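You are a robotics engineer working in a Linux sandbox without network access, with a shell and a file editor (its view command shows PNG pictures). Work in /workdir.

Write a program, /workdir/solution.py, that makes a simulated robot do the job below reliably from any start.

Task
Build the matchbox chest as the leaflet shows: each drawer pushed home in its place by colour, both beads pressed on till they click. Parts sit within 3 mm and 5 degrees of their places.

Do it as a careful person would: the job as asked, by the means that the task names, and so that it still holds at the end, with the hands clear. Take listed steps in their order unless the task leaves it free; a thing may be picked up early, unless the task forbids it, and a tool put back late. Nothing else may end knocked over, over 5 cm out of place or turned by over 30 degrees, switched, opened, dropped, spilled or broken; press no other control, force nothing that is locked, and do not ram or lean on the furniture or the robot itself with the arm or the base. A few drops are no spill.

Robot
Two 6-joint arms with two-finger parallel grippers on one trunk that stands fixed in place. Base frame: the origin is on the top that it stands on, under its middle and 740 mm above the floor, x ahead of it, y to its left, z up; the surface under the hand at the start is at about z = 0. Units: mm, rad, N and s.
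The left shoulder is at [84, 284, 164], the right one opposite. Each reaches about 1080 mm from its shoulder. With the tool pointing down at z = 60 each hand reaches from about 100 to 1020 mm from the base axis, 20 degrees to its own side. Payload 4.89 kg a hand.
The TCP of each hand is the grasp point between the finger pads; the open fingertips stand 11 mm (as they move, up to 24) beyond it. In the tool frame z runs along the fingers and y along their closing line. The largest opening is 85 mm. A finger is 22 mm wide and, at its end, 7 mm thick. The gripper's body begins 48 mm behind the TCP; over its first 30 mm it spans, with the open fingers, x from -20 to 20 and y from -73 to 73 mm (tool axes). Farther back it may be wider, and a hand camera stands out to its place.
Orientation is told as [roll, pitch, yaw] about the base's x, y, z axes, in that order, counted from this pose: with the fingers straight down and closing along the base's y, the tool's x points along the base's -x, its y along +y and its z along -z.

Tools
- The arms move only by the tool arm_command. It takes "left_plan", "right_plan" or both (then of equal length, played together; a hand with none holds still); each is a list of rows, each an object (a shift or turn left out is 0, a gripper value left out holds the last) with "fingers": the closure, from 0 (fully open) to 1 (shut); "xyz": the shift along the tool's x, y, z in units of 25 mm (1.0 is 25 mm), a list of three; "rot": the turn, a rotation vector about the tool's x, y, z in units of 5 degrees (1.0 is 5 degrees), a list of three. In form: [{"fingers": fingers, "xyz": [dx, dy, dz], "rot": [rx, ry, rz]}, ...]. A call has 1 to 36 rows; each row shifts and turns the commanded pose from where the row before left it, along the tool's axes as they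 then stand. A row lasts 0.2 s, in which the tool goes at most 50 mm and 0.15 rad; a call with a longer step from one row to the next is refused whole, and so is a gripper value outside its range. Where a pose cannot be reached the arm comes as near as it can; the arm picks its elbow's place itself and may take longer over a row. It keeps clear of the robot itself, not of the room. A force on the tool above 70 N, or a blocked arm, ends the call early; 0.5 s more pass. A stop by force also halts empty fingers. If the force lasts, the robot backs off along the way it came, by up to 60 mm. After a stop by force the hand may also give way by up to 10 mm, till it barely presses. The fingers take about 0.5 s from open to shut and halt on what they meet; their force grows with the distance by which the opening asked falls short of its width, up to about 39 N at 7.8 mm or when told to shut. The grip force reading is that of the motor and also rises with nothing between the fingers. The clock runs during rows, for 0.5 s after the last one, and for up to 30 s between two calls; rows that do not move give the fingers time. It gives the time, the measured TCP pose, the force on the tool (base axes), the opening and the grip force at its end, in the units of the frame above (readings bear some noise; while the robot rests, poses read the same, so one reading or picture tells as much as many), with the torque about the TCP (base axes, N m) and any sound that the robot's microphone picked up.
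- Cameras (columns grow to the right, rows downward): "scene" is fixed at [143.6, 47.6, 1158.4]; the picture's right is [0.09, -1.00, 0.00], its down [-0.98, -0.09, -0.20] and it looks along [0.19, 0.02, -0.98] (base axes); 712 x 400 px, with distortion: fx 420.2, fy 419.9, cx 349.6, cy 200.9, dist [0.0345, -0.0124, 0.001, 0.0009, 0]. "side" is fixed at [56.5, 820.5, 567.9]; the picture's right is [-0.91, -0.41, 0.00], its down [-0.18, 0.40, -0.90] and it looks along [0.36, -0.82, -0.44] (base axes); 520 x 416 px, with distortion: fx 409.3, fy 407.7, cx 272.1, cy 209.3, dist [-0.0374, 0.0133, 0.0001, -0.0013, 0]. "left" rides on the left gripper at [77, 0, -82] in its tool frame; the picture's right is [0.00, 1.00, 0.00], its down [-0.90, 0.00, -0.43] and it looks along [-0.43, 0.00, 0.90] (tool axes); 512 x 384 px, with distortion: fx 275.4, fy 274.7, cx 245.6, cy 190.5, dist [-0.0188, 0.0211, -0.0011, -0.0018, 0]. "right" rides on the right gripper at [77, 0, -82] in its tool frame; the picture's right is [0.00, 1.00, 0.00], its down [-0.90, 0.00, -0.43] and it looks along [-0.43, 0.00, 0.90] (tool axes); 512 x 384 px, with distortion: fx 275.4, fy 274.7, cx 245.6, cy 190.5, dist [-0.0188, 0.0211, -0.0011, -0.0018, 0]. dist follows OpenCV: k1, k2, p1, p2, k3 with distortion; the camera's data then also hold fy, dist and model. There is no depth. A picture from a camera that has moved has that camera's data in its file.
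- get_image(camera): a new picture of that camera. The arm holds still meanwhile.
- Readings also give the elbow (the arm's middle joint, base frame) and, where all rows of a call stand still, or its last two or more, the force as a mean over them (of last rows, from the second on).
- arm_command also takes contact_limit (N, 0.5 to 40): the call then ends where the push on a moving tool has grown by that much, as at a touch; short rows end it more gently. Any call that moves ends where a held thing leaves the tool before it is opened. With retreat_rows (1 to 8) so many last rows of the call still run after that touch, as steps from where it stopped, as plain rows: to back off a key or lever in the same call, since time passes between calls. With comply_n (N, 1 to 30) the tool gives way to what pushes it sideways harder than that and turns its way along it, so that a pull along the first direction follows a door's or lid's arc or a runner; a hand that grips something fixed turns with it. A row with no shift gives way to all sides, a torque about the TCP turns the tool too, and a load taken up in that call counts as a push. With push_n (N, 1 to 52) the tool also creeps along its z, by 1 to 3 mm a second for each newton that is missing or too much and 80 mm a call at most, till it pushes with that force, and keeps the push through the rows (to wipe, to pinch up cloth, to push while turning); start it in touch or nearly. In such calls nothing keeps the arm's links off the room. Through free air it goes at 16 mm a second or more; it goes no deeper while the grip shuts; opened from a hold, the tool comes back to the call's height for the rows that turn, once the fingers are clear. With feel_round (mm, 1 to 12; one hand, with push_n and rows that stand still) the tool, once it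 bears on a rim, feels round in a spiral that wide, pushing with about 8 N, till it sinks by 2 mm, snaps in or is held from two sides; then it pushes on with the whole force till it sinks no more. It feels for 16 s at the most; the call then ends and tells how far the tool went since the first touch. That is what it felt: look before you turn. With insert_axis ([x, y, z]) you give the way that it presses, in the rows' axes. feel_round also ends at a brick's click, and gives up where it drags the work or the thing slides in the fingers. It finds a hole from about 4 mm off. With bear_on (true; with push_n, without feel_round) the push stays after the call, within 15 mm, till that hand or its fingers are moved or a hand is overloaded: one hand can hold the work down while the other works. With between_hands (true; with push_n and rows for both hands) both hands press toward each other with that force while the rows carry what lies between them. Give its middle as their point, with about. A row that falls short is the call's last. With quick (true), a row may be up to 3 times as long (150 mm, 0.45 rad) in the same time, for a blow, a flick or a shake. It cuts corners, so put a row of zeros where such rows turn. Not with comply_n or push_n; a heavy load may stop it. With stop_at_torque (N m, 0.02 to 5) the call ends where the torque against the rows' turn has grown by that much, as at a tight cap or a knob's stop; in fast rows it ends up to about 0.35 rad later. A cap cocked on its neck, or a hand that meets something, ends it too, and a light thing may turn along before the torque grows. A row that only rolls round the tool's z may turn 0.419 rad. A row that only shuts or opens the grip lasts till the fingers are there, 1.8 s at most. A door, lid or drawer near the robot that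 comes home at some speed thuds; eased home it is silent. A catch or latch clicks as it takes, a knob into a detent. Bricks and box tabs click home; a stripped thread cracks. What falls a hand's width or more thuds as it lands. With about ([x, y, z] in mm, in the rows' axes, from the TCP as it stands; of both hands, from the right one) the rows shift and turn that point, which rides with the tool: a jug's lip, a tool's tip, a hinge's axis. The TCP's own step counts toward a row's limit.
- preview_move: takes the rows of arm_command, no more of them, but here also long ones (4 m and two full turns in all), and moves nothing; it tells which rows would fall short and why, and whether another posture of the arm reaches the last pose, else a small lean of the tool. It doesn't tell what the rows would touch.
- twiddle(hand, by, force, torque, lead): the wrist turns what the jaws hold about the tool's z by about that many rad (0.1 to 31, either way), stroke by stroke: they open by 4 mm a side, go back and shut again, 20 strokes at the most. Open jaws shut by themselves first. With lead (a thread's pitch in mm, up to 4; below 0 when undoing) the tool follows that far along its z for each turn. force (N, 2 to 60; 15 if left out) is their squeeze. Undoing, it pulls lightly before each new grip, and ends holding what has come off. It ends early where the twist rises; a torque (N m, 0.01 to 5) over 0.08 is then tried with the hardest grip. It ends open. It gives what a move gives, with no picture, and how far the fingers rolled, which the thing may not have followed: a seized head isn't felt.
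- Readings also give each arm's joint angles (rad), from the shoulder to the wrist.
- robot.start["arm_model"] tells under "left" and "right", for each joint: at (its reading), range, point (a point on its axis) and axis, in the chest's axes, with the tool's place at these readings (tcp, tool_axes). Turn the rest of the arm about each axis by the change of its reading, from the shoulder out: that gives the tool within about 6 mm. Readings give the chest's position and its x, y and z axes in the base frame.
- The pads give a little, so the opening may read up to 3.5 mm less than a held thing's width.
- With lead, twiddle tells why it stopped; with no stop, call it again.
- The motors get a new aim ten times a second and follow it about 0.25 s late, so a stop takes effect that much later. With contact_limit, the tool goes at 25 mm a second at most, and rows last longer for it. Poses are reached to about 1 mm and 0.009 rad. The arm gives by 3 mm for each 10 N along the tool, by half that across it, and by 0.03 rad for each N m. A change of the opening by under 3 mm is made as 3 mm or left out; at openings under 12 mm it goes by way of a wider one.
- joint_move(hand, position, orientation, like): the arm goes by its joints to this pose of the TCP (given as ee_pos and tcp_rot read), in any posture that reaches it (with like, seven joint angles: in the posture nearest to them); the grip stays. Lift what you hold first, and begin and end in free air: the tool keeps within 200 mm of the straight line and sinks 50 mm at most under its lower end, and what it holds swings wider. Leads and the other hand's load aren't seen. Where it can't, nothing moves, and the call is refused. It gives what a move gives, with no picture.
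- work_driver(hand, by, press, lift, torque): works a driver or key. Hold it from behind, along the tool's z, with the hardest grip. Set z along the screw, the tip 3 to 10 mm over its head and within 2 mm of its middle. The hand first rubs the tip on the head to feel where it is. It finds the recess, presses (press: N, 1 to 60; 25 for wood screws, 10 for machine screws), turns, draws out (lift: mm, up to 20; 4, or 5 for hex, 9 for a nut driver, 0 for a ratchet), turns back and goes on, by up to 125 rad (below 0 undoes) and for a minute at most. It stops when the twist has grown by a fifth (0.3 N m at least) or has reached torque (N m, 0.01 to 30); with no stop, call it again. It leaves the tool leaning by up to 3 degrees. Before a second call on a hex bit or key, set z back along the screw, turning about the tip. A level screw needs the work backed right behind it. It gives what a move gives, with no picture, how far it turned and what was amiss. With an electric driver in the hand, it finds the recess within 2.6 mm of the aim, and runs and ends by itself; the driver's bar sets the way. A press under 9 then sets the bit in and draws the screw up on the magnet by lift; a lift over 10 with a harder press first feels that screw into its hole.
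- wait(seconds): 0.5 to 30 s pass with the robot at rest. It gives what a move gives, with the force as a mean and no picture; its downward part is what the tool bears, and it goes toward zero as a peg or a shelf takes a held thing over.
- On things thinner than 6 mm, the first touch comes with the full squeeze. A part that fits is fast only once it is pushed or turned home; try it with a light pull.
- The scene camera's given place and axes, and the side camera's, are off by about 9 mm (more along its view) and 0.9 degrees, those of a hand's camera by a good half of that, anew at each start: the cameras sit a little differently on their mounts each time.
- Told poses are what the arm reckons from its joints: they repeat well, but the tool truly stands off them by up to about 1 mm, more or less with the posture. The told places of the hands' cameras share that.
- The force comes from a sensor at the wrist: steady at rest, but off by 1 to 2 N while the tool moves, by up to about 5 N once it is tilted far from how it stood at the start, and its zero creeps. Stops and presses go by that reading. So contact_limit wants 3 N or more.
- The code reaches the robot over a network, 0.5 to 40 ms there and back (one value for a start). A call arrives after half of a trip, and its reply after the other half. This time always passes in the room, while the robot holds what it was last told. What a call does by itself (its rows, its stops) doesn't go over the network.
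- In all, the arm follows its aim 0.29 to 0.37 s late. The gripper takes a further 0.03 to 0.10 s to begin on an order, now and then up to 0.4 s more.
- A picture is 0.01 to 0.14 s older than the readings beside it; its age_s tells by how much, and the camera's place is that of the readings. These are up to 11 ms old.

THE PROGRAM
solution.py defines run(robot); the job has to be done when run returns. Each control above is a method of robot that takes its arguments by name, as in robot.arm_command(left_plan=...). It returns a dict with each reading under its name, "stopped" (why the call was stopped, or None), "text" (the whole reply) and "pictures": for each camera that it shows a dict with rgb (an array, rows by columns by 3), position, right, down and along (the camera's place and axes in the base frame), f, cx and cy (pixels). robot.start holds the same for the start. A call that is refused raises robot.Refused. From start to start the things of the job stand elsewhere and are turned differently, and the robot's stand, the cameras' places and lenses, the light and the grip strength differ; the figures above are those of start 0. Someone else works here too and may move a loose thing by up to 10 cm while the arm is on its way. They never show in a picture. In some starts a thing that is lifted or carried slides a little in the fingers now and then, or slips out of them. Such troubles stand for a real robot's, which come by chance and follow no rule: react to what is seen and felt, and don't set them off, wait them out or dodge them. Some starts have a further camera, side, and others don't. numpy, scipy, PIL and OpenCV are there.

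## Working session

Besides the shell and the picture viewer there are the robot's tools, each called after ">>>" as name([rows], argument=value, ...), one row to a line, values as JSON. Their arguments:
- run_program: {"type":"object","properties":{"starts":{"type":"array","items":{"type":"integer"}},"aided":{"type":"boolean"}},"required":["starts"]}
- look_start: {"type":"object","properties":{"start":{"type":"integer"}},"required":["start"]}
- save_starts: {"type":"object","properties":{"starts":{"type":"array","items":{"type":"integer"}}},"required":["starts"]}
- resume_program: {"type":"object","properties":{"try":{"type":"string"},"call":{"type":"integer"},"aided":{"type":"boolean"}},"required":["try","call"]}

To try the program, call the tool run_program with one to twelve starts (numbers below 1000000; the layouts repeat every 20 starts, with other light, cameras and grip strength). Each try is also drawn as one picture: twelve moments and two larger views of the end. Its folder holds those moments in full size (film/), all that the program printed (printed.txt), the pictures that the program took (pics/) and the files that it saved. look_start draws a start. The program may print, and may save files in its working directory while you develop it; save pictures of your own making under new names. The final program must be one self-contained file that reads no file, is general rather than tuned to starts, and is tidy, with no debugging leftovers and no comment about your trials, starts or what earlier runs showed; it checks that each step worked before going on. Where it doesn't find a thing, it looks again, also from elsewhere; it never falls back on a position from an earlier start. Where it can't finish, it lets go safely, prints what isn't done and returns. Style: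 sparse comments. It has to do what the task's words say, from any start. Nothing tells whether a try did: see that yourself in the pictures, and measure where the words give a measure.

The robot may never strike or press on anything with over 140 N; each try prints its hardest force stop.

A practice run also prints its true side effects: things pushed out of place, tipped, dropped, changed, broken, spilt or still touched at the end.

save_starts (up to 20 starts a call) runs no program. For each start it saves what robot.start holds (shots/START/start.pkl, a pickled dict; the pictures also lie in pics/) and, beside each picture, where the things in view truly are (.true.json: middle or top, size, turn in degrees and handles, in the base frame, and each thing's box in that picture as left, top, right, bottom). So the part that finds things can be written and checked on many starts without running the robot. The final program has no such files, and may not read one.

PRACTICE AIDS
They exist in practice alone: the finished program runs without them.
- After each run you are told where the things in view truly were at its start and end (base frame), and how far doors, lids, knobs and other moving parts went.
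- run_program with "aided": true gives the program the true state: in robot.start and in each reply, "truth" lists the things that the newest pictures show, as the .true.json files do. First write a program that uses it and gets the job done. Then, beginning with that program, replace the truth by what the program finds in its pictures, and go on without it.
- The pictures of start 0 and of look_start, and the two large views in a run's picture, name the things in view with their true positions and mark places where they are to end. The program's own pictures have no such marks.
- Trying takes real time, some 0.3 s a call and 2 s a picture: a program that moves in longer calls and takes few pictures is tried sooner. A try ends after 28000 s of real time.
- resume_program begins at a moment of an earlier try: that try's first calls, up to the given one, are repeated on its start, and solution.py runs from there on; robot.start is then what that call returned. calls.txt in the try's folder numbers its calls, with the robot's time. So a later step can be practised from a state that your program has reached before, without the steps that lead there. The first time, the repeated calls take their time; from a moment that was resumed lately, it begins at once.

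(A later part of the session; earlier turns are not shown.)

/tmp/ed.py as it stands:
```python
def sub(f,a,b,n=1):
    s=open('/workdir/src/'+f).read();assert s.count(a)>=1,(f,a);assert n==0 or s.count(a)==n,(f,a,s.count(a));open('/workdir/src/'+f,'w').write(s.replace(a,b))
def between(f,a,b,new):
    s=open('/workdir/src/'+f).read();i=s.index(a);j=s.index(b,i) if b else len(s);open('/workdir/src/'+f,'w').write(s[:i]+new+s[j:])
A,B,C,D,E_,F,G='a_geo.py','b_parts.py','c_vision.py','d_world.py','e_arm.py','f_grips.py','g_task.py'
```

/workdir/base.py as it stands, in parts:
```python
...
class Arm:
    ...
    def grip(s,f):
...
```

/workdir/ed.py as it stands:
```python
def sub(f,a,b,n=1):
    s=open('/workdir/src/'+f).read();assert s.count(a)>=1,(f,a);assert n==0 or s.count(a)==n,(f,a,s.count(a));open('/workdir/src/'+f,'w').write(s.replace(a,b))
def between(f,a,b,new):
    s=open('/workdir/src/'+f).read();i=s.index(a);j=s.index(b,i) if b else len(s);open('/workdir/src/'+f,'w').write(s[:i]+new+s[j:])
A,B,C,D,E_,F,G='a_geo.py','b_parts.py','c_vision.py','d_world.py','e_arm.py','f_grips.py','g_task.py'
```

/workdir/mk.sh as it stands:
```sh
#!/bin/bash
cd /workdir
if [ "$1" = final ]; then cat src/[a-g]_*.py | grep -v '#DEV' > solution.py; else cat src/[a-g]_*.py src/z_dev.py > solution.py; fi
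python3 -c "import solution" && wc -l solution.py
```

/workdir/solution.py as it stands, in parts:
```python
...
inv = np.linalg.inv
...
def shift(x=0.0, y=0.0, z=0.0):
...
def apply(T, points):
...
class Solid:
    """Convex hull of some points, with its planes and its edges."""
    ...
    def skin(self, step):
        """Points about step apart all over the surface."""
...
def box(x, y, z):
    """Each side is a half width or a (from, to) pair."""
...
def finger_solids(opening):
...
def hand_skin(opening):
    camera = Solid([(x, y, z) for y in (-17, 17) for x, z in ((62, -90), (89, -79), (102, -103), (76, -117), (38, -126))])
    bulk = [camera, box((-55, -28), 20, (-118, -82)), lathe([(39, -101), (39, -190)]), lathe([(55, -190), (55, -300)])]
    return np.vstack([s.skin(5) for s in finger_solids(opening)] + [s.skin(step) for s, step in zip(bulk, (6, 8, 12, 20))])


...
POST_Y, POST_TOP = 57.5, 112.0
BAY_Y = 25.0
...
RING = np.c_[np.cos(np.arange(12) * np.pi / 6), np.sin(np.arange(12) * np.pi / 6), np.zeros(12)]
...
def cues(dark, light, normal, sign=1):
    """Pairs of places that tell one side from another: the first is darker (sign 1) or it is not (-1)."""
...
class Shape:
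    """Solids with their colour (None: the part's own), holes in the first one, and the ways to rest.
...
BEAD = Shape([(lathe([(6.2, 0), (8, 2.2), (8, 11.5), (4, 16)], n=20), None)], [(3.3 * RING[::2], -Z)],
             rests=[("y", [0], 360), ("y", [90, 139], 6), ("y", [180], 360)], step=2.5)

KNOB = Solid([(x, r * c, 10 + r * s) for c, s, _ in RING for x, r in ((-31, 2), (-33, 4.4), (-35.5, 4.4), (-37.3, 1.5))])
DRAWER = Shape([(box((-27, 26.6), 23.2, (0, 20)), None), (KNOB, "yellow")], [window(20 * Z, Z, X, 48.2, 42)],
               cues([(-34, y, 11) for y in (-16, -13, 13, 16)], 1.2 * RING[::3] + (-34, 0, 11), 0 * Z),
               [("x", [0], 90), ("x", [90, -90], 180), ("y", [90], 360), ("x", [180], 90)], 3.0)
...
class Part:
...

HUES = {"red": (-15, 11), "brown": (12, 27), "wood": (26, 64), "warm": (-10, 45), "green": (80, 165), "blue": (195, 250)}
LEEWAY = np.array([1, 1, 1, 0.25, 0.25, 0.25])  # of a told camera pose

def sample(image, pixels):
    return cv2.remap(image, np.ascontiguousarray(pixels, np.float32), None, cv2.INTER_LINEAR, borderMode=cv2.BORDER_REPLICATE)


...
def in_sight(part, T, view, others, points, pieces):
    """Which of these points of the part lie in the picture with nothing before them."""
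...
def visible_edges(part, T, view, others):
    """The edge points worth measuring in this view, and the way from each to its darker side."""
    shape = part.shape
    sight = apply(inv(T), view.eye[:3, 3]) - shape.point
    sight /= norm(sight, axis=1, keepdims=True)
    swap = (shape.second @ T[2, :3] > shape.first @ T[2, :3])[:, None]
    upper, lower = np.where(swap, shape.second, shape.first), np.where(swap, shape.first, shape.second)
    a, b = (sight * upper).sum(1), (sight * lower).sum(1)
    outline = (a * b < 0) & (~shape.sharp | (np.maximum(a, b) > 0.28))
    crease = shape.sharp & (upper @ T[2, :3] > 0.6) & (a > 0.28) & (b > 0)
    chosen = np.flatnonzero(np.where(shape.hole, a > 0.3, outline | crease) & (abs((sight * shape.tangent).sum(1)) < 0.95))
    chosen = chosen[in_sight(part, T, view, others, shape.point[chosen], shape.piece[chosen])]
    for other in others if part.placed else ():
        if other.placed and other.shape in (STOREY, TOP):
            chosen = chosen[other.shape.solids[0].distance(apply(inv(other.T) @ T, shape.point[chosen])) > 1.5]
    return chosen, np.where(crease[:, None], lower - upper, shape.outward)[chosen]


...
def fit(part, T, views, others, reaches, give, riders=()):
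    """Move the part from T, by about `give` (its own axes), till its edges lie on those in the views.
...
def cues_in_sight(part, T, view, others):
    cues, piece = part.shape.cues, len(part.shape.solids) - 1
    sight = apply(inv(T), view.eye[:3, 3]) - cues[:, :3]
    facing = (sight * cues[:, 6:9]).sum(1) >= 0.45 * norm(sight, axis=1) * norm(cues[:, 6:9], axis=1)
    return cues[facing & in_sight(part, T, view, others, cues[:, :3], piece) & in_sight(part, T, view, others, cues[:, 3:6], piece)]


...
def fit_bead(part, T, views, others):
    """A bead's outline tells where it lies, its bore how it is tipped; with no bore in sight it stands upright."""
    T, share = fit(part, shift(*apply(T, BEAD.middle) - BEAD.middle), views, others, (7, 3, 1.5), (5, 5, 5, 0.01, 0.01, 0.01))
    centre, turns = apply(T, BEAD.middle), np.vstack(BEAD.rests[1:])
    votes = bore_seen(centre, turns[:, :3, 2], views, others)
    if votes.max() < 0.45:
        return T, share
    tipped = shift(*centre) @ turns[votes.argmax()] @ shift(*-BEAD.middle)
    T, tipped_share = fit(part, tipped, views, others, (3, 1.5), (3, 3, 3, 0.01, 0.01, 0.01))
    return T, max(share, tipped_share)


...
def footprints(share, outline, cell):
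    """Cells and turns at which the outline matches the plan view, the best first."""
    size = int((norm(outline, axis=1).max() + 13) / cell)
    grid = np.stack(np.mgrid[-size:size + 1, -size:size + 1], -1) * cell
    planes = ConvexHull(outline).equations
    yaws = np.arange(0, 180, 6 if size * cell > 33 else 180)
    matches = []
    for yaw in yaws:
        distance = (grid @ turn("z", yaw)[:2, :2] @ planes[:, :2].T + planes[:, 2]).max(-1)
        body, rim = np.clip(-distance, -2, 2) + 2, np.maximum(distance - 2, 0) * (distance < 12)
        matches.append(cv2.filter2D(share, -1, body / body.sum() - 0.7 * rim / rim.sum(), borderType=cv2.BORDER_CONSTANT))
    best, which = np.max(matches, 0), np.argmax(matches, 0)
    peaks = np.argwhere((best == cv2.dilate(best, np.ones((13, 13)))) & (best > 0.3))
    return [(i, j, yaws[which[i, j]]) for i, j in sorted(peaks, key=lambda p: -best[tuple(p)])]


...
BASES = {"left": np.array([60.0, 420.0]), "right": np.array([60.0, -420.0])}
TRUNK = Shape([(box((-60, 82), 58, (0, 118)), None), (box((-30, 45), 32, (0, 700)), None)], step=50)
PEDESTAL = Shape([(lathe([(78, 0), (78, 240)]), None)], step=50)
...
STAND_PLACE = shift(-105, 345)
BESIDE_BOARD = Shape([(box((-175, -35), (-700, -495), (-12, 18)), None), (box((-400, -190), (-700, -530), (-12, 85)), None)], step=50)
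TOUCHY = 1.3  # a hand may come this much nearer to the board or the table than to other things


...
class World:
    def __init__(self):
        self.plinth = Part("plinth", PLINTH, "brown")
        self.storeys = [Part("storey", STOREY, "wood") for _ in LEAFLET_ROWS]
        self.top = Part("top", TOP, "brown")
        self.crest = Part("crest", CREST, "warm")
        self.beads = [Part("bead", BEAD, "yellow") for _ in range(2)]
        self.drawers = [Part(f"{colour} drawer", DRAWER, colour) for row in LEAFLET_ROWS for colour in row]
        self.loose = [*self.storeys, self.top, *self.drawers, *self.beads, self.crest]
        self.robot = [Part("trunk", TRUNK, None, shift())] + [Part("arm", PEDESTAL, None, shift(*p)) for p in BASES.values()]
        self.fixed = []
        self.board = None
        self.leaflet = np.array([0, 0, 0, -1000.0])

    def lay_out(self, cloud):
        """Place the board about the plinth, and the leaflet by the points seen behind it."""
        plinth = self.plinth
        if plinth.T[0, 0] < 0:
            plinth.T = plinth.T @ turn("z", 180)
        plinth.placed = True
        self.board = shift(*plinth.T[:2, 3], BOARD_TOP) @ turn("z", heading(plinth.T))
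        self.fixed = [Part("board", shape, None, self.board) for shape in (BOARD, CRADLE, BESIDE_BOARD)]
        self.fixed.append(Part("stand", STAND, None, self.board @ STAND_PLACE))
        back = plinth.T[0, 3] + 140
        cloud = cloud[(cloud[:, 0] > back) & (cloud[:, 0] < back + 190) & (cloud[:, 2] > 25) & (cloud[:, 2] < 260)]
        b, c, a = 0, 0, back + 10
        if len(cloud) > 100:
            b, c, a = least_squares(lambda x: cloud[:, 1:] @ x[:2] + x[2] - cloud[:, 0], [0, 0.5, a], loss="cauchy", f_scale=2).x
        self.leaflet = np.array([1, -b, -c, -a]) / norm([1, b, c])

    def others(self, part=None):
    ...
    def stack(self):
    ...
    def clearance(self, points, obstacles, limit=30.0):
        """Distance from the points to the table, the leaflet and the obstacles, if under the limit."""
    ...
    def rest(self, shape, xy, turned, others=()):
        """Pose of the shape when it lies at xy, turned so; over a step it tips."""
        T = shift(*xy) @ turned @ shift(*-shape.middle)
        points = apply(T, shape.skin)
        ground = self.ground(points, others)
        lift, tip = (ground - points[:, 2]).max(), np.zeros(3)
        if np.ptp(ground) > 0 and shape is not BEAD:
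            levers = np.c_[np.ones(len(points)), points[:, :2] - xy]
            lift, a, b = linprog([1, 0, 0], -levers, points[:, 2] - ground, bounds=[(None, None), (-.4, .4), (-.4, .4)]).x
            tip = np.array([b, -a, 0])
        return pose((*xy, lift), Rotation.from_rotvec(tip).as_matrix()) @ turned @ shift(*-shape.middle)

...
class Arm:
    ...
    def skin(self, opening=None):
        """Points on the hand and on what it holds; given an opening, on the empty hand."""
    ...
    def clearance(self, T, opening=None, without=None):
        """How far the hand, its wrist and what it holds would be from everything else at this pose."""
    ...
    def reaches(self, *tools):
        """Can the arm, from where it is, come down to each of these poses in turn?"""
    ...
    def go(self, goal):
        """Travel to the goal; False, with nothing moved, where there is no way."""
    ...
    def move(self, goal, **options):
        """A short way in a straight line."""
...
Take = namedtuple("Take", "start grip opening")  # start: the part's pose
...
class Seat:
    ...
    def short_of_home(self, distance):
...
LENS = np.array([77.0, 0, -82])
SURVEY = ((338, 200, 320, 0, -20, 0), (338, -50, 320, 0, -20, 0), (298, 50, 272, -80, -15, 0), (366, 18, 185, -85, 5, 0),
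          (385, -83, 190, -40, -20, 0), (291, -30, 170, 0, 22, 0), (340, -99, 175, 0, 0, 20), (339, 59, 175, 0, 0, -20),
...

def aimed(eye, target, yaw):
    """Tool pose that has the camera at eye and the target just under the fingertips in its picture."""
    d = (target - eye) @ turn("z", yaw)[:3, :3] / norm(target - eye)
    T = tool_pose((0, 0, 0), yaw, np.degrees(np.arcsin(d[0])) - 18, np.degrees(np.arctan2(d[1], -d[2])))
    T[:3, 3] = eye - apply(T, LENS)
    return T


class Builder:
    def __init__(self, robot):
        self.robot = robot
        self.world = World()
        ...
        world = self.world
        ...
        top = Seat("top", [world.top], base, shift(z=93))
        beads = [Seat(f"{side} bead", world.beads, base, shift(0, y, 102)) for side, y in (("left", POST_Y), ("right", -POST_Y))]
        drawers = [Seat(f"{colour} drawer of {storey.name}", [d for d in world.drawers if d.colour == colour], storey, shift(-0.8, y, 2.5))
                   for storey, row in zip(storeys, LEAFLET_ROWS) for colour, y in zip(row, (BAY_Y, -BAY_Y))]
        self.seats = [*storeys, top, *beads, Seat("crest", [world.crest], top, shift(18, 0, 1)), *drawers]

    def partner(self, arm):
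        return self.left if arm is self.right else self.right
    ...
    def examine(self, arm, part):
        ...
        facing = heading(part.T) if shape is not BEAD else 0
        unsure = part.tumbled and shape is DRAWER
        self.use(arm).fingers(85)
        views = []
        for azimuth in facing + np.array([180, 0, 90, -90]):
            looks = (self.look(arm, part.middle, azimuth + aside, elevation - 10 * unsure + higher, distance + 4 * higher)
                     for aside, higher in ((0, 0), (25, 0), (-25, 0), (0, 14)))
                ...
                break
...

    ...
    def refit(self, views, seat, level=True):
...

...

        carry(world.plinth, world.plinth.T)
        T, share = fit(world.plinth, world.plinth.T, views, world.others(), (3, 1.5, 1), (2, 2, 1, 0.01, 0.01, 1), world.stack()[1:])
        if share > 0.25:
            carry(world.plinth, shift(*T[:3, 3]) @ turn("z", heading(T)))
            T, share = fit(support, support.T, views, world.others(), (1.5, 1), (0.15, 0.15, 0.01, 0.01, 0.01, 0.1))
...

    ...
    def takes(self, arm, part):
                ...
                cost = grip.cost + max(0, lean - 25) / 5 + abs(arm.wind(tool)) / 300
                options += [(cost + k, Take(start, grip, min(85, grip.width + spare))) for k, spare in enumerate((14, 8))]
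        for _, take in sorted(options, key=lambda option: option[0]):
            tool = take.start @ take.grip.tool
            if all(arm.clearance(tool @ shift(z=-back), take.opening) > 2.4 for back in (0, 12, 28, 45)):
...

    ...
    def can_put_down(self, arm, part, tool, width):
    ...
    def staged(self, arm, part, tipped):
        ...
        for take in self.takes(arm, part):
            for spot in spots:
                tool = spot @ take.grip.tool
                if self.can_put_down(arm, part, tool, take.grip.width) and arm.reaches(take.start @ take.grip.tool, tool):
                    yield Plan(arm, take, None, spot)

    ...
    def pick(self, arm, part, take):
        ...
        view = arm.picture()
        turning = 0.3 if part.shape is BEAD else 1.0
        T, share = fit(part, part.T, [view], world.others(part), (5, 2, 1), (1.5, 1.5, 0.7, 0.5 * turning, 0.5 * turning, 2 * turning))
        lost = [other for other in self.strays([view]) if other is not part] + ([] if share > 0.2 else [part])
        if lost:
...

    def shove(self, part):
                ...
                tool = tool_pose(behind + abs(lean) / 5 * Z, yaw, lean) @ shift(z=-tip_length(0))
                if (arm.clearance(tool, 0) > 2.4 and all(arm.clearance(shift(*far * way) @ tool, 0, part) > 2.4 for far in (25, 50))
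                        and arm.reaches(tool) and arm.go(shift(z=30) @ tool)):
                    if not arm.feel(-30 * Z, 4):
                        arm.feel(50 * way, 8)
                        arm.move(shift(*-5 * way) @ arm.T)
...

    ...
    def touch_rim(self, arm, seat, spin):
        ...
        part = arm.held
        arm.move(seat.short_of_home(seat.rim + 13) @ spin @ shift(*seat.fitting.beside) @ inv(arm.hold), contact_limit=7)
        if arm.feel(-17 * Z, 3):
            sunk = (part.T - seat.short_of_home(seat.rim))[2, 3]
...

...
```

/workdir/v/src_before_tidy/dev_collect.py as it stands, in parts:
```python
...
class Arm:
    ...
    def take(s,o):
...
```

```bash
cd /workdir && cat > tidy.py <<'E'
from ed import *
sub(A,'''    camera = Solid([(x, y, z) for y in (-17, 17) for x, z in ((62, -90), (89, -79), (102, -103), (76, -117), (38, -126))])
''','''    outline = ((62, -90), (89, -79), (102, -103), (76, -117), (38, -126))
    camera = Solid([(x, y, z) for y in (-17, 17) for x, z in outline])
''')
sub(A,'''    return np.vstack([s.skin(5) for s in finger_solids(opening)] + [s.skin(step) for s, step in zip(bulk, (6, 8, 12, 20))])
''','''    fingers = [solid.skin(5) for solid in finger_solids(opening)]
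    return np.vstack(fingers + [solid.skin(step) for solid, step in zip(bulk, (6, 8, 12, 20))])
''')
sub(B,'''KNOB = Solid([(x, r * c, 10 + r * s) for c, s, _ in RING for x, r in ((-31, 2), (-33, 4.4), (-35.5, 4.4), (-37.3, 1.5))])
''','''KNOB = Solid([(x, r * c, 10 + r * s) for c, s, _ in RING
              for x, r in ((-31, 2), (-33, 4.4), (-35.5, 4.4), (-37.3, 1.5))])
''')
sub(C,'''HUES = {"red": (-15, 11), "brown": (12, 27), "wood": (26, 64), "warm": (-10, 45), "green": (80, 165), "blue": (195, 250)}
''','''HUES = {"red": (-15, 11), "green": (80, 165), "blue": (195, 250),
        "brown": (12, 27), "wood": (26, 64), "warm": (-10, 45)}
''')
sub(C,'''    return cv2.remap(image, np.ascontiguousarray(pixels, np.float32), None, cv2.INTER_LINEAR, borderMode=cv2.BORDER_REPLICATE)
''','''    pixels = np.ascontiguousarray(pixels, np.float32)
    return cv2.remap(image, pixels, None, cv2.INTER_LINEAR, borderMode=cv2.BORDER_REPLICATE)
''')
sub(C,'''    chosen = np.flatnonzero(np.where(shape.hole, a > 0.3, outline | crease) & (abs((sight * shape.tangent).sum(1)) < 0.95))
''','''    side_on = abs((sight * shape.tangent).sum(1)) < 0.95
    chosen = np.flatnonzero(np.where(shape.hole, a > 0.3, outline | crease) & side_on)
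''')
sub(C,'''    return cues[facing & in_sight(part, T, view, others, cues[:, :3], piece) & in_sight(part, T, view, others, cues[:, 3:6], piece)]
''','''    dark, light = (in_sight(part, T, view, others, points, piece) for points in (cues[:, :3], cues[:, 3:6]))
    return cues[facing & dark & light]
''')
sub(C,'''    T, share = fit(part, shift(*apply(T, BEAD.middle) - BEAD.middle), views, others, (7, 3, 1.5), (5, 5, 5, 0.01, 0.01, 0.01))
''','''    upright = shift(*apply(T, BEAD.middle) - BEAD.middle)
    T, share = fit(part, upright, views, others, (7, 3, 1.5), (5, 5, 5, 0.01, 0.01, 0.01))
''')
sub(C,'''        matches.append(cv2.filter2D(share, -1, body / body.sum() - 0.7 * rim / rim.sum(), borderType=cv2.BORDER_CONSTANT))
''','''        kernel = body / body.sum() - 0.7 * rim / rim.sum()
        matches.append(cv2.filter2D(share, -1, kernel, borderType=cv2.BORDER_CONSTANT))
''')
sub(D,'''BESIDE_BOARD = Shape([(box((-175, -35), (-700, -495), (-12, 18)), None), (box((-400, -190), (-700, -530), (-12, 85)), None)], step=50)
''','''BESIDE_BOARD = Shape([(box((-175, -35), (-700, -495), (-12, 18)), None),
                      (box((-400, -190), (-700, -530), (-12, 85)), None)], step=50)
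''')
sub(D,'''        self.robot = [Part("trunk", TRUNK, None, shift())] + [Part("arm", PEDESTAL, None, shift(*p)) for p in BASES.values()]
''','''        self.robot = [Part("trunk", TRUNK, None, shift())]
        self.robot += [Part("arm", PEDESTAL, None, shift(*place)) for place in BASES.values()]
''')
sub(D,'''            b, c, a = least_squares(lambda x: cloud[:, 1:] @ x[:2] + x[2] - cloud[:, 0], [0, 0.5, a], loss="cauchy", f_scale=2).x
''','''            b, c, a = least_squares(lambda x: cloud[:, 1:] @ x[:2] + x[2] - cloud[:, 0], [0, 0.5, a],
                                    loss="cauchy", f_scale=2).x
''')
sub(D,'''            lift, a, b = linprog([1, 0, 0], -levers, points[:, 2] - ground, bounds=[(None, None), (-.4, .4), (-.4, .4)]).x
''','''            bounds = [(None, None), (-0.4, 0.4), (-0.4, 0.4)]
            lift, a, b = linprog([1, 0, 0], -levers, points[:, 2] - ground, bounds=bounds).x
''')
between(G,'SURVEY = (','\n\n\ndef aimed','''SURVEY = (  # x, y, z, yaw, lean, roll of the right hand
    (338, 200, 320, 0, -20, 0), (338, -50, 320, 0, -20, 0), (298, 50, 272, -80, -15, 0), (366, 18, 185, -85, 5, 0),
    (385, -83, 190, -40, -20, 0), (291, -30, 170, 0, 22, 0), (340, -99, 175, 0, 0, 20), (339, 59, 175, 0, 0, -20),
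    (385, -57, 190, 40, -20, 0), (362, -97, 185, 80, 5, 0), (327, 100, 270, 70, -15, 0), (318, 230, 230, 0, 0, 0),
)''')
between(G,'        beads = [Seat(f"{side} bead"','        self.seats = ','''        beads = [Seat(f"{side} bead", world.beads, base, shift(0, y, 102))
                 for side, y in (("left", POST_Y), ("right", -POST_Y))]
        drawers = [Seat(f"{colour} drawer of {storey.name}", [d for d in world.drawers if d.colour == colour],
                        storey, shift(-0.8, y, 2.5))
                   for storey, row in zip(storeys, LEAFLET_ROWS) for colour, y in zip(row, (BAY_Y, -BAY_Y))]
''')
sub(G,'''        unsure = part.tumbled and shape is DRAWER
''','''        unsure = part.tumbled and shape is DRAWER
        elevation -= 10 * unsure
''')
sub(G,'azimuth + aside, elevation - 10 * unsure + higher, distance','azimuth + aside, elevation + higher, distance')
sub(G,'''        T, share = fit(world.plinth, world.plinth.T, views, world.others(), (3, 1.5, 1), (2, 2, 1, 0.01, 0.01, 1), world.stack()[1:])
''','''        T, share = fit(world.plinth, world.plinth.T, views, world.others(), (3, 1.5, 1), (2, 2, 1, 0.01, 0.01, 1),
                       riders=world.stack()[1:])
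''')
sub(G,'''                options += [(cost + k, Take(start, grip, min(85, grip.width + spare))) for k, spare in enumerate((14, 8))]
''','''                options += [(cost + k, Take(start, grip, min(85, grip.width + spare)))
                            for k, spare in enumerate((14, 8))]
''')
sub(G,'''            for spot in spots:
                tool = spot @ take.grip.tool
                if self.can_put_down(arm, part, tool, take.grip.width) and arm.reaches(take.start @ take.grip.tool, tool):
''','''            for spot in spots:
                first, last = take.start @ take.grip.tool, spot @ take.grip.tool
                if self.can_put_down(arm, part, last, take.grip.width) and arm.reaches(first, last):
''')
sub(G,'''        turning = 0.3 if part.shape is BEAD else 1.0
        T, share = fit(part, part.T, [view], world.others(part), (5, 2, 1), (1.5, 1.5, 0.7, 0.5 * turning, 0.5 * turning, 2 * turning))
''','''        turning = np.multiply((0.5, 0.5, 2), 0.3 if part.shape is BEAD else 1)
        T, share = fit(part, part.T, [view], world.others(part), (5, 2, 1), (1.5, 1.5, 0.7, *turning))
''')
sub(G,'''                if (arm.clearance(tool, 0) > 2.4 and all(arm.clearance(shift(*far * way) @ tool, 0, part) > 2.4 for far in (25, 50))
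                        and arm.reaches(tool) and arm.go(shift(z=30) @ tool)):
''','''                if (arm.clearance(tool, 0) > 2.4
                        and all(arm.clearance(shift(*far * way) @ tool, 0, part) > 2.4 for far in (25, 50))
                        and arm.reaches(tool) and arm.go(shift(z=30) @ tool)):
''')
sub(G,'''        arm.move(seat.short_of_home(seat.rim + 13) @ spin @ shift(*seat.fitting.beside) @ inv(arm.hold), contact_limit=7)
''','''        above = seat.short_of_home(seat.rim + 13) @ spin @ shift(*seat.fitting.beside)
        arm.move(above @ inv(arm.hold), contact_limit=7)
''')
E
python3 tidy.py && ./mk.sh final && awk 'length > 120 {print FNR": "length": "$0}' solution.py; grep -n "dbg\|DEV\|checkpoint" solution.py; ./mk.sh
```

```text
1704 solution.py
1794 solution.py
```

View /workdir/start0/pics/000_scene.png

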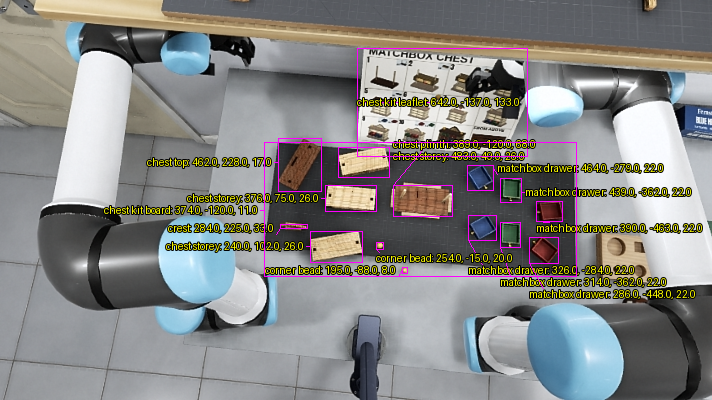

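>>> run_program(starts=[20,22,23,24,25,27,29,30])

```text
start 20: the program ran to its end; ended at 1239 s after 981 calls; force stops 0; side effects: none; picture: runs/022_start20/film.png
truly, at the start (base frame, mm): chest storey middle [483.0, 49.0, 26.0], turned 107.0 degrees; matchbox drawer middle [464.0, -279.0, 22.0], turned -56.0 degrees; matchbox drawer middle [439.0, -362.0, 22.0], turned -90.0 degrees; chest storey middle [376.0, 75.0, 26.0], turned -90.0 degrees; matchbox drawer middle [390.0, -463.0, 22.0], turned -170.0 degrees; matchbox drawer middle [326.0, -284.0, 22.0], turned -147.0 degrees; chest storey middle [240.0, 102.0, 26.0], turned -75.0 degrees; matchbox drawer middle [314.0, -362.0, 22.0], turned -90.0 degrees; matchbox drawer middle [286.0, -448.0, 22.0], turned 144.0 degrees; chest top middle [462.0, 228.0, 17.0], turned -23.0 degrees; crest middle [284.0, 225.0, 33.0], turned -90.0 degrees; corner bead middle [254.0, -15.0, 20.0], turned -165.0 degrees; corner bead middle [195.0, -88.0, 8.0], turned -40.0 degrees; chest kit leaflet middle [642.0, -137.0, 133.0], turned -91.0 degrees; chest plinth middle [389.0, -120.0, 68.0], turned -90.0 degrees; chest kit board middle [374.0, -120.0, 11.0], turned -90.0 degrees
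truly, at the end (base frame, mm): chest storey middle [390.0, -120.0, 92.0], turned -90.0 degrees; matchbox drawer middle [384.0, -144.0, 64.0], turned -90.0 degrees; matchbox drawer middle [384.0, -95.0, 91.0], turned -90.0 degrees; chest storey middle [390.0, -120.0, 65.0], turned -90.0 degrees; matchbox drawer middle [384.0, -95.0, 64.0], turned -90.0 degrees; matchbox drawer middle [384.0, -95.0, 37.0], turned -90.0 degrees; chest storey middle [390.0, -120.0, 38.0], turned -90.0 degrees; matchbox drawer middle [384.0, -145.0, 37.0], turned -90.0 degrees; matchbox drawer middle [384.0, -145.0, 91.0], turned -90.0 degrees; chest top middle [390.0, -120.0, 110.0], turned -90.0 degrees; crest middle [408.0, -120.0, 126.0], turned -90.0 degrees; corner bead middle [389.0, -63.0, 122.0], turned -161.0 degrees; corner bead middle [389.0, -178.0, 122.0], turned -109.0 degrees; beech block middle [284.0, -695.0, 14.0], turned -90.0 degrees; stain bottle middle [164.0, -682.0, 39.0], turned -90.0 degrees; wax brush middle [169.0, -762.0, 45.0], turned -90.0 degrees
The chest is built.

start 22: the program ran to its end; ended at 1264 s after 970 calls; force stops 0; side effects: none; picture: runs/022_start22/film.png
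truly, at the start (base frame, mm): chest storey middle [474.0, 75.0, 26.0], turned -90.0 degrees; matchbox drawer middle [487.0, -244.0, 22.0], turned -173.0 degrees; matchbox drawer middle [442.0, -420.0, 22.0], turned 142.0 degrees; chest storey middle [354.0, 87.0, 26.0], turned -32.0 degrees; matchbox drawer middle [456.0, -509.0, 22.0], turned 88.0 degrees; matchbox drawer middle [325.0, -255.0, 22.0], turned -101.0 degrees; chest storey middle [177.0, 92.0, 21.0], turned 0.0 degrees; matchbox drawer middle [292.0, -337.0, 22.0], turned 139.0 degrees; matchbox drawer middle [253.0, -457.0, 22.0], turned -89.0 degrees; chest top middle [482.0, 292.0, 17.0], turned -164.0 degrees; crest middle [284.0, 225.0, 33.0], turned -90.0 degrees; corner bead middle [189.0, -72.0, 8.0], turned -11.0 degrees; corner bead middle [203.0, -190.0, 8.0], turned 89.0 degrees; chest kit leaflet middle [642.0, -93.0, 133.0], turned -90.0 degrees; chest plinth middle [389.0, -120.0, 68.0], turned -90.0 degrees; chest kit board middle [374.0, -120.0, 11.0], turned -90.0 degrees
truly, at the end (base frame, mm): chest storey middle [390.0, -120.0, 65.0], turned -90.0 degrees; matchbox drawer middle [384.0, -145.0, 64.0], turned -90.0 degrees; matchbox drawer middle [384.0, -95.0, 91.0], turned -90.0 degrees; chest storey middle [390.0, -120.0, 92.0], turned -90.0 degrees; matchbox drawer middle [384.0, -95.0, 64.0], turned -90.0 degrees; matchbox drawer middle [384.0, -96.0, 37.0], turned -90.0 degrees; chest storey middle [390.0, -120.0, 38.0], turned -90.0 degrees; matchbox drawer middle [384.0, -146.0, 37.0], turned -90.0 degrees; matchbox drawer middle [384.0, -146.0, 91.0], turned -90.0 degrees; chest top middle [390.0, -120.0, 110.0], turned -90.0 degrees; crest middle [408.0, -120.0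, 126.0], turned -90.0 degrees; corner bead middle [389.0, -178.0, 122.0], turned -70.0 degrees; corner bead middle [389.0, -63.0, 122.0], turned 89.0 degrees; beech block middle [284.0, -695.0, 14.0], turned -90.0 degrees; stain bottle middle [164.0, -682.0, 39.0], turned -90.0 degrees; wax brush middle [169.0, -762.0, 45.0], turned -90.0 degrees
The chest is built.

start 23: the program ran to its end; ended at 1196 s after 891 calls; force stops 0; side effects: none; picture: runs/022_start23/film.png
truly, at the start (base frame, mm): chest storey middle [474.0, 75.0, 26.0], turned -90.0 degrees; matchbox drawer middle [422.0, -270.0, 22.0], turned -113.0 degrees; matchbox drawer middle [467.0, -378.0, 22.0], turned -172.0 degrees; chest storey middle [351.0, 59.0, 26.0], turned 163.0 degrees; matchbox drawer middle [376.0, -529.0, 22.0], turned 149.0 degrees; matchbox drawer middle [288.0, -234.0, 22.0], turned 14.0 degrees; chest storey middle [190.0, 107.0, 22.0], turned -152.0 degrees; matchbox drawer middle [314.0, -362.0, 22.0], turned -90.0 degrees; matchbox drawer middle [293.0, -490.0, 22.0], turned 2.0 degrees; chest top middle [421.0, 283.0, 17.0], turned 65.0 degrees; crest middle [284.0, 225.0, 33.0], turned -90.0 degrees; corner bead middle [187.0, -93.0, 8.0], turned 94.0 degrees; corner bead middle [244.0, -174.0, 20.0], turned -4.0 degrees; chest kit leaflet middle [639.0, -120.0, 133.0], turned -90.0 degrees; chest plinth middle [389.0, -120.0, 68.0], turned -90.0 degrees; chest kit board middle [374.0, -120.0, 11.0], turned -90.0 degrees
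truly, at the end (base frame, mm): chest storey middle [389.0, -120.0, 65.0], turned -90.0 degrees; matchbox drawer middle [383.0, -146.0, 64.0], turned -90.0 degrees; matchbox drawer middle [384.0, -95.0, 91.0], turned -90.0 degrees; chest storey middle [390.0, -120.0, 92.0], turned -90.0 degrees; matchbox drawer middle [383.0, -95.0, 64.0], turned -90.0 degrees; matchbox drawer middle [383.0, -95.0, 37.0], turned -90.0 degrees; chest storey middle [390.0, -120.0, 38.0], turned -90.0 degrees; matchbox drawer middle [384.0, -145.0, 37.0], turned -90.0 degrees; matchbox drawer middle [384.0, -145.0, 91.0], turned -90.0 degrees; chest top middle [390.0, -120.0, 110.0], turned -90.0 degrees; crest middle [407.0, -119.0, 126.0], turned -90.0 degrees; corner bead middle [389.0, -177.0, 122.0], turned -166.0 degrees; corner bead middle [389.0, -62.0, 122.0], turned -33.0 degrees; beech block middle [284.0, -695.0, 14.0], turned -90.0 degrees; stain bottle middle [164.0, -682.0, 39.0], turned -90.0 degrees
storey 2: the storey slipped out of the fingers
The chest is built.

start 24: the program ran to its end; ended at 1209 s after 975 calls; force stops 0; side effects: none; picture: runs/022_start24/film.png
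truly, at the start (base frame, mm): chest storey middle [474.0, 75.0, 26.0], turned -90.0 degrees; matchbox drawer middle [421.0, -258.0, 22.0], turned 47.0 degrees; matchbox drawer middle [452.0, -370.0, 22.0], turned -136.0 degrees; chest storey middle [376.0, 75.0, 26.0], turned -90.0 degrees; matchbox drawer middle [437.0, -530.0, 22.0], turned -88.0 degrees; matchbox drawer middle [290.0, -291.0, 22.0], turned -109.0 degrees; chest storey middle [292.0, 20.0, 26.0], turned 80.0 degrees; matchbox drawer middle [314.0, -362.0, 22.0], turned -90.0 degrees; matchbox drawer middle [279.0, -462.0, 22.0], turned -76.0 degrees; chest top middle [495.0, 284.0, 17.0], turned -115.0 degrees; crest middle [284.0, 225.0, 33.0], turned -90.0 degrees; corner bead middle [164.0, -92.0, 8.0], turned -34.0 degrees; corner bead middle [176.0, -192.0, 8.0], turned 113.0 degrees; chest kit leaflet middle [646.0, -136.0, 133.0], turned -88.0 degrees; chest plinth middle [389.0, -120.0, 68.0], turned -90.0 degrees; chest kit board middle [374.0, -120.0, 11.0], turned -90.0 degrees
truly, at the end (base frame, mm): chest storey middle [390.0, -119.0, 92.0], turned -90.0 degrees; matchbox drawer middle [383.0, -144.0, 64.0], turned -90.0 degrees; matchbox drawer middle [384.0, -94.0, 91.0], turned -90.0 degrees; chest storey middle [389.0, -119.0, 65.0], turned -90.0 degrees; matchbox drawer middle [383.0, -94.0, 64.0], turned -90.0 degrees; matchbox drawer middle [384.0, -94.0, 37.0], turned -90.0 degrees; chest storey middle [390.0, -119.0, 38.0], turned -90.0 degrees; matchbox drawer middle [384.0, -145.0, 37.0], turned -90.0 degrees; matchbox drawer middle [384.0, -144.0, 91.0], turned -90.0 degrees; chest top middle [390.0, -120.0, 110.0], turned -90.0 degrees; crest middle [408.0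, -120.0, 126.0], turned -90.0 degrees; corner bead middle [389.0, -177.0, 122.0], turned -95.0 degrees; corner bead middle [389.0, -62.0, 122.0], turned 82.0 degrees; beech block middle [284.0, -695.0, 14.0], turned -90.0 degrees; stain bottle middle [164.0, -682.0, 39.0], turned -90.0 degrees; oil bottle middle [97.0, -762.0, 36.0], turned -90.0 degrees
The chest is built.

start 25: the program ran to its end; ended at 1094 s after 869 calls; force stops 0; side effects: none; picture: runs/022_start25/film.png
truly, at the start (base frame, mm): chest storey middle [424.0, 175.0, 26.0], turned -90.0 degrees; matchbox drawer middle [434.0, -160.0, 22.0], turned 3.0 degrees; matchbox drawer middle [418.0, -263.0, 22.0], turned -30.0 degrees; chest storey middle [326.0, 175.0, 26.0], turned -90.0 degrees; matchbox drawer middle [371.0, -353.0, 22.0], turned 28.0 degrees; matchbox drawer middle [285.0, -159.0, 22.0], turned 60.0 degrees; chest storey middle [121.0, 89.0, 20.0], turned 16.0 degrees; matchbox drawer middle [281.0, -267.0, 22.0], turned 137.0 degrees; matchbox drawer middle [254.0, -428.0, 22.0], turned 131.0 degrees; chest top middle [352.0, 412.0, 15.0], turned 71.0 degrees; crest middle [234.0, 325.0, 33.0], turned -90.0 degrees; corner bead middle [179.0, -34.0, 20.0], turned -166.0 degrees; corner bead middle [205.0, -129.0, 20.0], turned 118.0 degrees; chest kit leaflet middle [594.0, -18.0, 133.0], turned -91.0 degrees; chest plinth middle [339.0, -20.0, 68.0], turned -90.0 degrees; chest kit board middle [324.0, -20.0, 11.0], turned -90.0 degrees
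truly, at the end (base frame, mm): chest storey middle [340.0, -20.0, 65.0], turned -90.0 degrees; matchbox drawer middle [334.0, -45.0, 64.0], turned -90.0 degrees; matchbox drawer middle [334.0, 5.0, 91.0], turned -90.0 degrees; chest storey middle [340.0, -19.0, 38.0], turned -90.0 degrees; matchbox drawer middle [334.0, -45.0, 91.0], turned -90.0 degrees; matchbox drawer middle [334.0, 6.0, 37.0], turned -90.0 degrees; chest storey middle [340.0, -19.0, 92.0], turned -90.0 degrees; matchbox drawer middle [334.0, -44.0, 37.0], turned -90.0 degrees; matchbox drawer middle [334.0, 6.0, 64.0], turned -90.0 degrees; chest top middle [340.0, -19.0, 110.0], turned -90.0 degrees; crest middle [358.0, -19.0, 126.0], turned -90.0 degrees; corner bead middle [339.0, -77.0, 122.0], turned 134.0 degrees; corner bead middle [339.0, 38.0, 122.0], turned 87.0 degrees; beech block middle [234.0, -595.0, 14.0], turned -90.0 degrees; stain bottle middle [114.0, -582.0, 39.0], turned -90.0 degrees; match carton middle [629.0, -620.0, 25.0], turned -85.0 degrees
The chest is built.

start 27: the program ran to its end; ended at 1038 s after 831 calls; force stops 0; side effects: none; picture: runs/022_start27/film.png
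truly, at the start (base frame, mm): chest storey middle [474.0, 125.0, 26.0], turned -90.0 degrees; matchbox drawer middle [447.0, -237.0, 22.0], turned -96.0 degrees; matchbox drawer middle [439.0, -312.0, 22.0], turned -90.0 degrees; chest storey middle [386.0, 114.0, 26.0], turned 77.0 degrees; matchbox drawer middle [464.0, -423.0, 22.0], turned 88.0 degrees; matchbox drawer middle [314.0, -220.0, 22.0], turned -90.0 degrees; chest storey middle [218.0, 127.0, 25.0], turned -163.0 degrees; matchbox drawer middle [303.0, -312.0, 22.0], turned -149.0 degrees; matchbox drawer middle [301.0, -465.0, 22.0], turned -4.0 degrees; chest top middle [484.0, 308.0, 17.0], turned 124.0 degrees; crest middle [284.0, 275.0, 33.0], turned -90.0 degrees; corner bead middle [187.0, -139.0, 8.0], turned 90.0 degrees; corner bead middle [239.0, -197.0, 20.0], turned -44.0 degrees; chest kit leaflet middle [637.0, -58.0, 133.0], turned -90.0 degrees; chest plinth middle [389.0, -70.0, 68.0], turned -90.0 degrees; chest kit board middle [374.0, -70.0, 11.0], turned -90.0 degrees
truly, at the end (base frame, mm): chest storey middle [390.0, -69.0, 92.0], turned -90.0 degrees; matchbox drawer middle [384.0, -94.0, 64.0], turned -90.0 degrees; matchbox drawer middle [384.0, -44.0, 91.0], turned -90.0 degrees; chest storey middle [390.0, -69.0, 65.0], turned -90.0 degrees; matchbox drawer middle [384.0, -94.0, 91.0], turned -90.0 degrees; matchbox drawer middle [384.0, -44.0, 37.0], turned -90.0 degrees; chest storey middle [390.0, -69.0, 38.0], turned -90.0 degrees; matchbox drawer middle [384.0, -94.0, 37.0], turned -90.0 degrees; matchbox drawer middle [384.0, -44.0, 64.0], turned -90.0 degrees; chest top middle [390.0, -69.0, 110.0], turned -90.0 degrees; crest middle [408.0, -69.0,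 126.0], turned -90.0 degrees; corner bead middle [389.0, -127.0, 122.0], turned -165.0 degrees; corner bead middle [389.0, -12.0, 122.0], turned -74.0 degrees; beech block middle [284.0, -645.0, 14.0], turned -90.0 degrees; stain bottle middle [164.0, -632.0, 39.0], turned -90.0 degrees
The chest is built.

start 29: the program ran to its end; ended at 2103 s after 2051 calls; force stops 0; side effects: none; picture: runs/022_start29/film.png
truly, at the start (base frame, mm): chest storey middle [474.0, 75.0, 26.0], turned -90.0 degrees; matchbox drawer middle [487.0, -274.0, 22.0], turned 169.0 degrees; matchbox drawer middle [451.0, -397.0, 22.0], turned -72.0 degrees; chest storey middle [376.0, 75.0, 26.0], turned -90.0 degrees; matchbox drawer middle [435.0, -520.0, 22.0], turned -54.0 degrees; matchbox drawer middle [280.0, -237.0, 22.0], turned -27.0 degrees; chest storey middle [174.0, 66.0, 20.0], turned -5.0 degrees; matchbox drawer middle [319.0, -414.0, 22.0], turned -143.0 degrees; matchbox drawer middle [319.0, -506.0, 22.0], turned -106.0 degrees; chest top middle [361.0, 259.0, 17.0], turned 99.0 degrees; crest middle [284.0, 225.0, 33.0], turned -90.0 degrees; corner bead middle [239.0, -148.0, 20.0], turned 78.0 degrees; corner bead middle [214.0, -217.0, 8.0], turned -128.0 degrees; chest kit leaflet middle [644.0, -106.0, 133.0], turned -88.0 degrees; chest plinth middle [389.0, -120.0, 68.0], turned -90.0 degrees; chest kit board middle [374.0, -120.0, 11.0], turned -90.0 degrees
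truly, at the end (base frame, mm): chest storey middle [390.0, -121.0, 65.0], turned -90.0 degrees; matchbox drawer middle [384.0, -146.0, 64.0], turned -90.0 degrees; matchbox drawer middle [384.0, -95.0, 91.0], turned -90.0 degrees; chest storey middle [390.0, -121.0, 38.0], turned -90.0 degrees; matchbox drawer middle [384.0, -145.0, 91.0], turned -90.0 degrees; matchbox drawer middle [384.0, -96.0, 37.0], turned -90.0 degrees; chest storey middle [390.0, -120.0, 92.0], turned -90.0 degrees; matchbox drawer middle [384.0, -146.0, 37.0], turned -90.0 degrees; matchbox drawer middle [384.0, -96.0, 64.0], turned -90.0 degrees; chest top middle [390.0, -120.0, 110.0], turned -90.0 degrees; crest middle [408.0, -120.0, 126.0], turned -90.0 degrees; corner bead middle [389.0, -63.0, 122.0], turned -141.0 degrees; corner bead middle [389.0, -178.0, 122.0], turned -71.0 degrees; beech block middle [284.0, -695.0, 14.0], turned -90.0 degrees; stain bottle middle [164.0, -682.0, 39.0], turned -90.0 degrees; wax brush middle [169.0, -762.0, 45.0], turned -90.0 degrees
top: the top slipped out of the fingers
left bead: the bead slipped out of the fingers
The chest is built.

start 30: the program ran to its end; ended at 1051 s after 711 calls; force stops 0; side effects: none; picture: runs/022_start30/film.png
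truly, at the start (base frame, mm): chest storey middle [474.0, 75.0, 26.0], turned -90.0 degrees; matchbox drawer middle [448.0, -257.0, 22.0], turned -139.0 degrees; matchbox drawer middle [439.0, -362.0, 22.0], turned -90.0 degrees; chest storey middle [376.0, 75.0, 26.0], turned -90.0 degrees; matchbox drawer middle [439.0, -481.0, 22.0], turned 93.0 degrees; matchbox drawer middle [332.0, -289.0, 22.0], turned -132.0 degrees; chest storey middle [203.0, 112.0, 23.0], turned -34.0 degrees; matchbox drawer middle [314.0, -362.0, 22.0], turned -90.0 degrees; matchbox drawer middle [335.0, -553.0, 18.0], turned -1.0 degrees; chest top middle [383.0, 233.0, 17.0], turned -160.0 degrees; crest middle [284.0, 225.0, 33.0], turned -90.0 degrees; corner bead middle [265.0, -99.0, 20.0], turned -102.0 degrees; corner bead middle [209.0, -149.0, 8.0], turned 123.0 degrees; chest kit leaflet middle [645.0, -134.0, 133.0], turned -92.0 degrees; chest plinth middle [389.0, -120.0, 68.0], turned -90.0 degrees; chest kit board middle [374.0, -120.0, 11.0], turned -90.0 degrees
truly, at the end (base frame, mm): chest storey middle [476.0, 118.0, 26.0], turned -90.0 degrees; matchbox drawer middle [448.0, -257.0, 22.0], turned -139.0 degrees; matchbox drawer middle [439.0, -362.0, 22.0], turned -90.0 degrees; chest storey middle [406.0, 79.0, 26.0], turned -90.0 degrees; matchbox drawer middle [439.0, -481.0, 22.0], turned 94.0 degrees; matchbox drawer middle [332.0, -289.0, 22.0], turned -132.0 degrees; chest storey middle [389.0, -120.0, 38.0], turned -90.0 degrees; matchbox drawer middle [314.0, -362.0, 22.0], turned -90.0 degrees; matchbox drawer middle [335.0, -554.0, 18.0], turned -1.0 degrees; chest top middle [383.0, 233.0, 17.0], turned -160.0 degrees; crest middle [284.0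, 225.0, 33.0], turned -90.0 degrees; corner bead middle [265.0, -99.0, 20.0], turned -102.0 degrees; corner bead middle [209.0, -149.0, 8.0], turned 123.0 degrees; beech block middle [284.0, -695.0, 14.0], turned -90.0 degrees; stain bottle middle [164.0, -682.0, 39.0], turned -90.0 degrees; wax brush middle [169.0, -762.0, 45.0], turned -90.0 degrees
storey 1: the storey slipped out of the fingers
Not done: storey 2, storey 3, top, left bead, right bead, crest, blue drawer of storey 1, green drawer of storey 1, red drawer of storey 2, blue drawer of storey 2, green drawer of storey 3, red drawer of storey 3.
```

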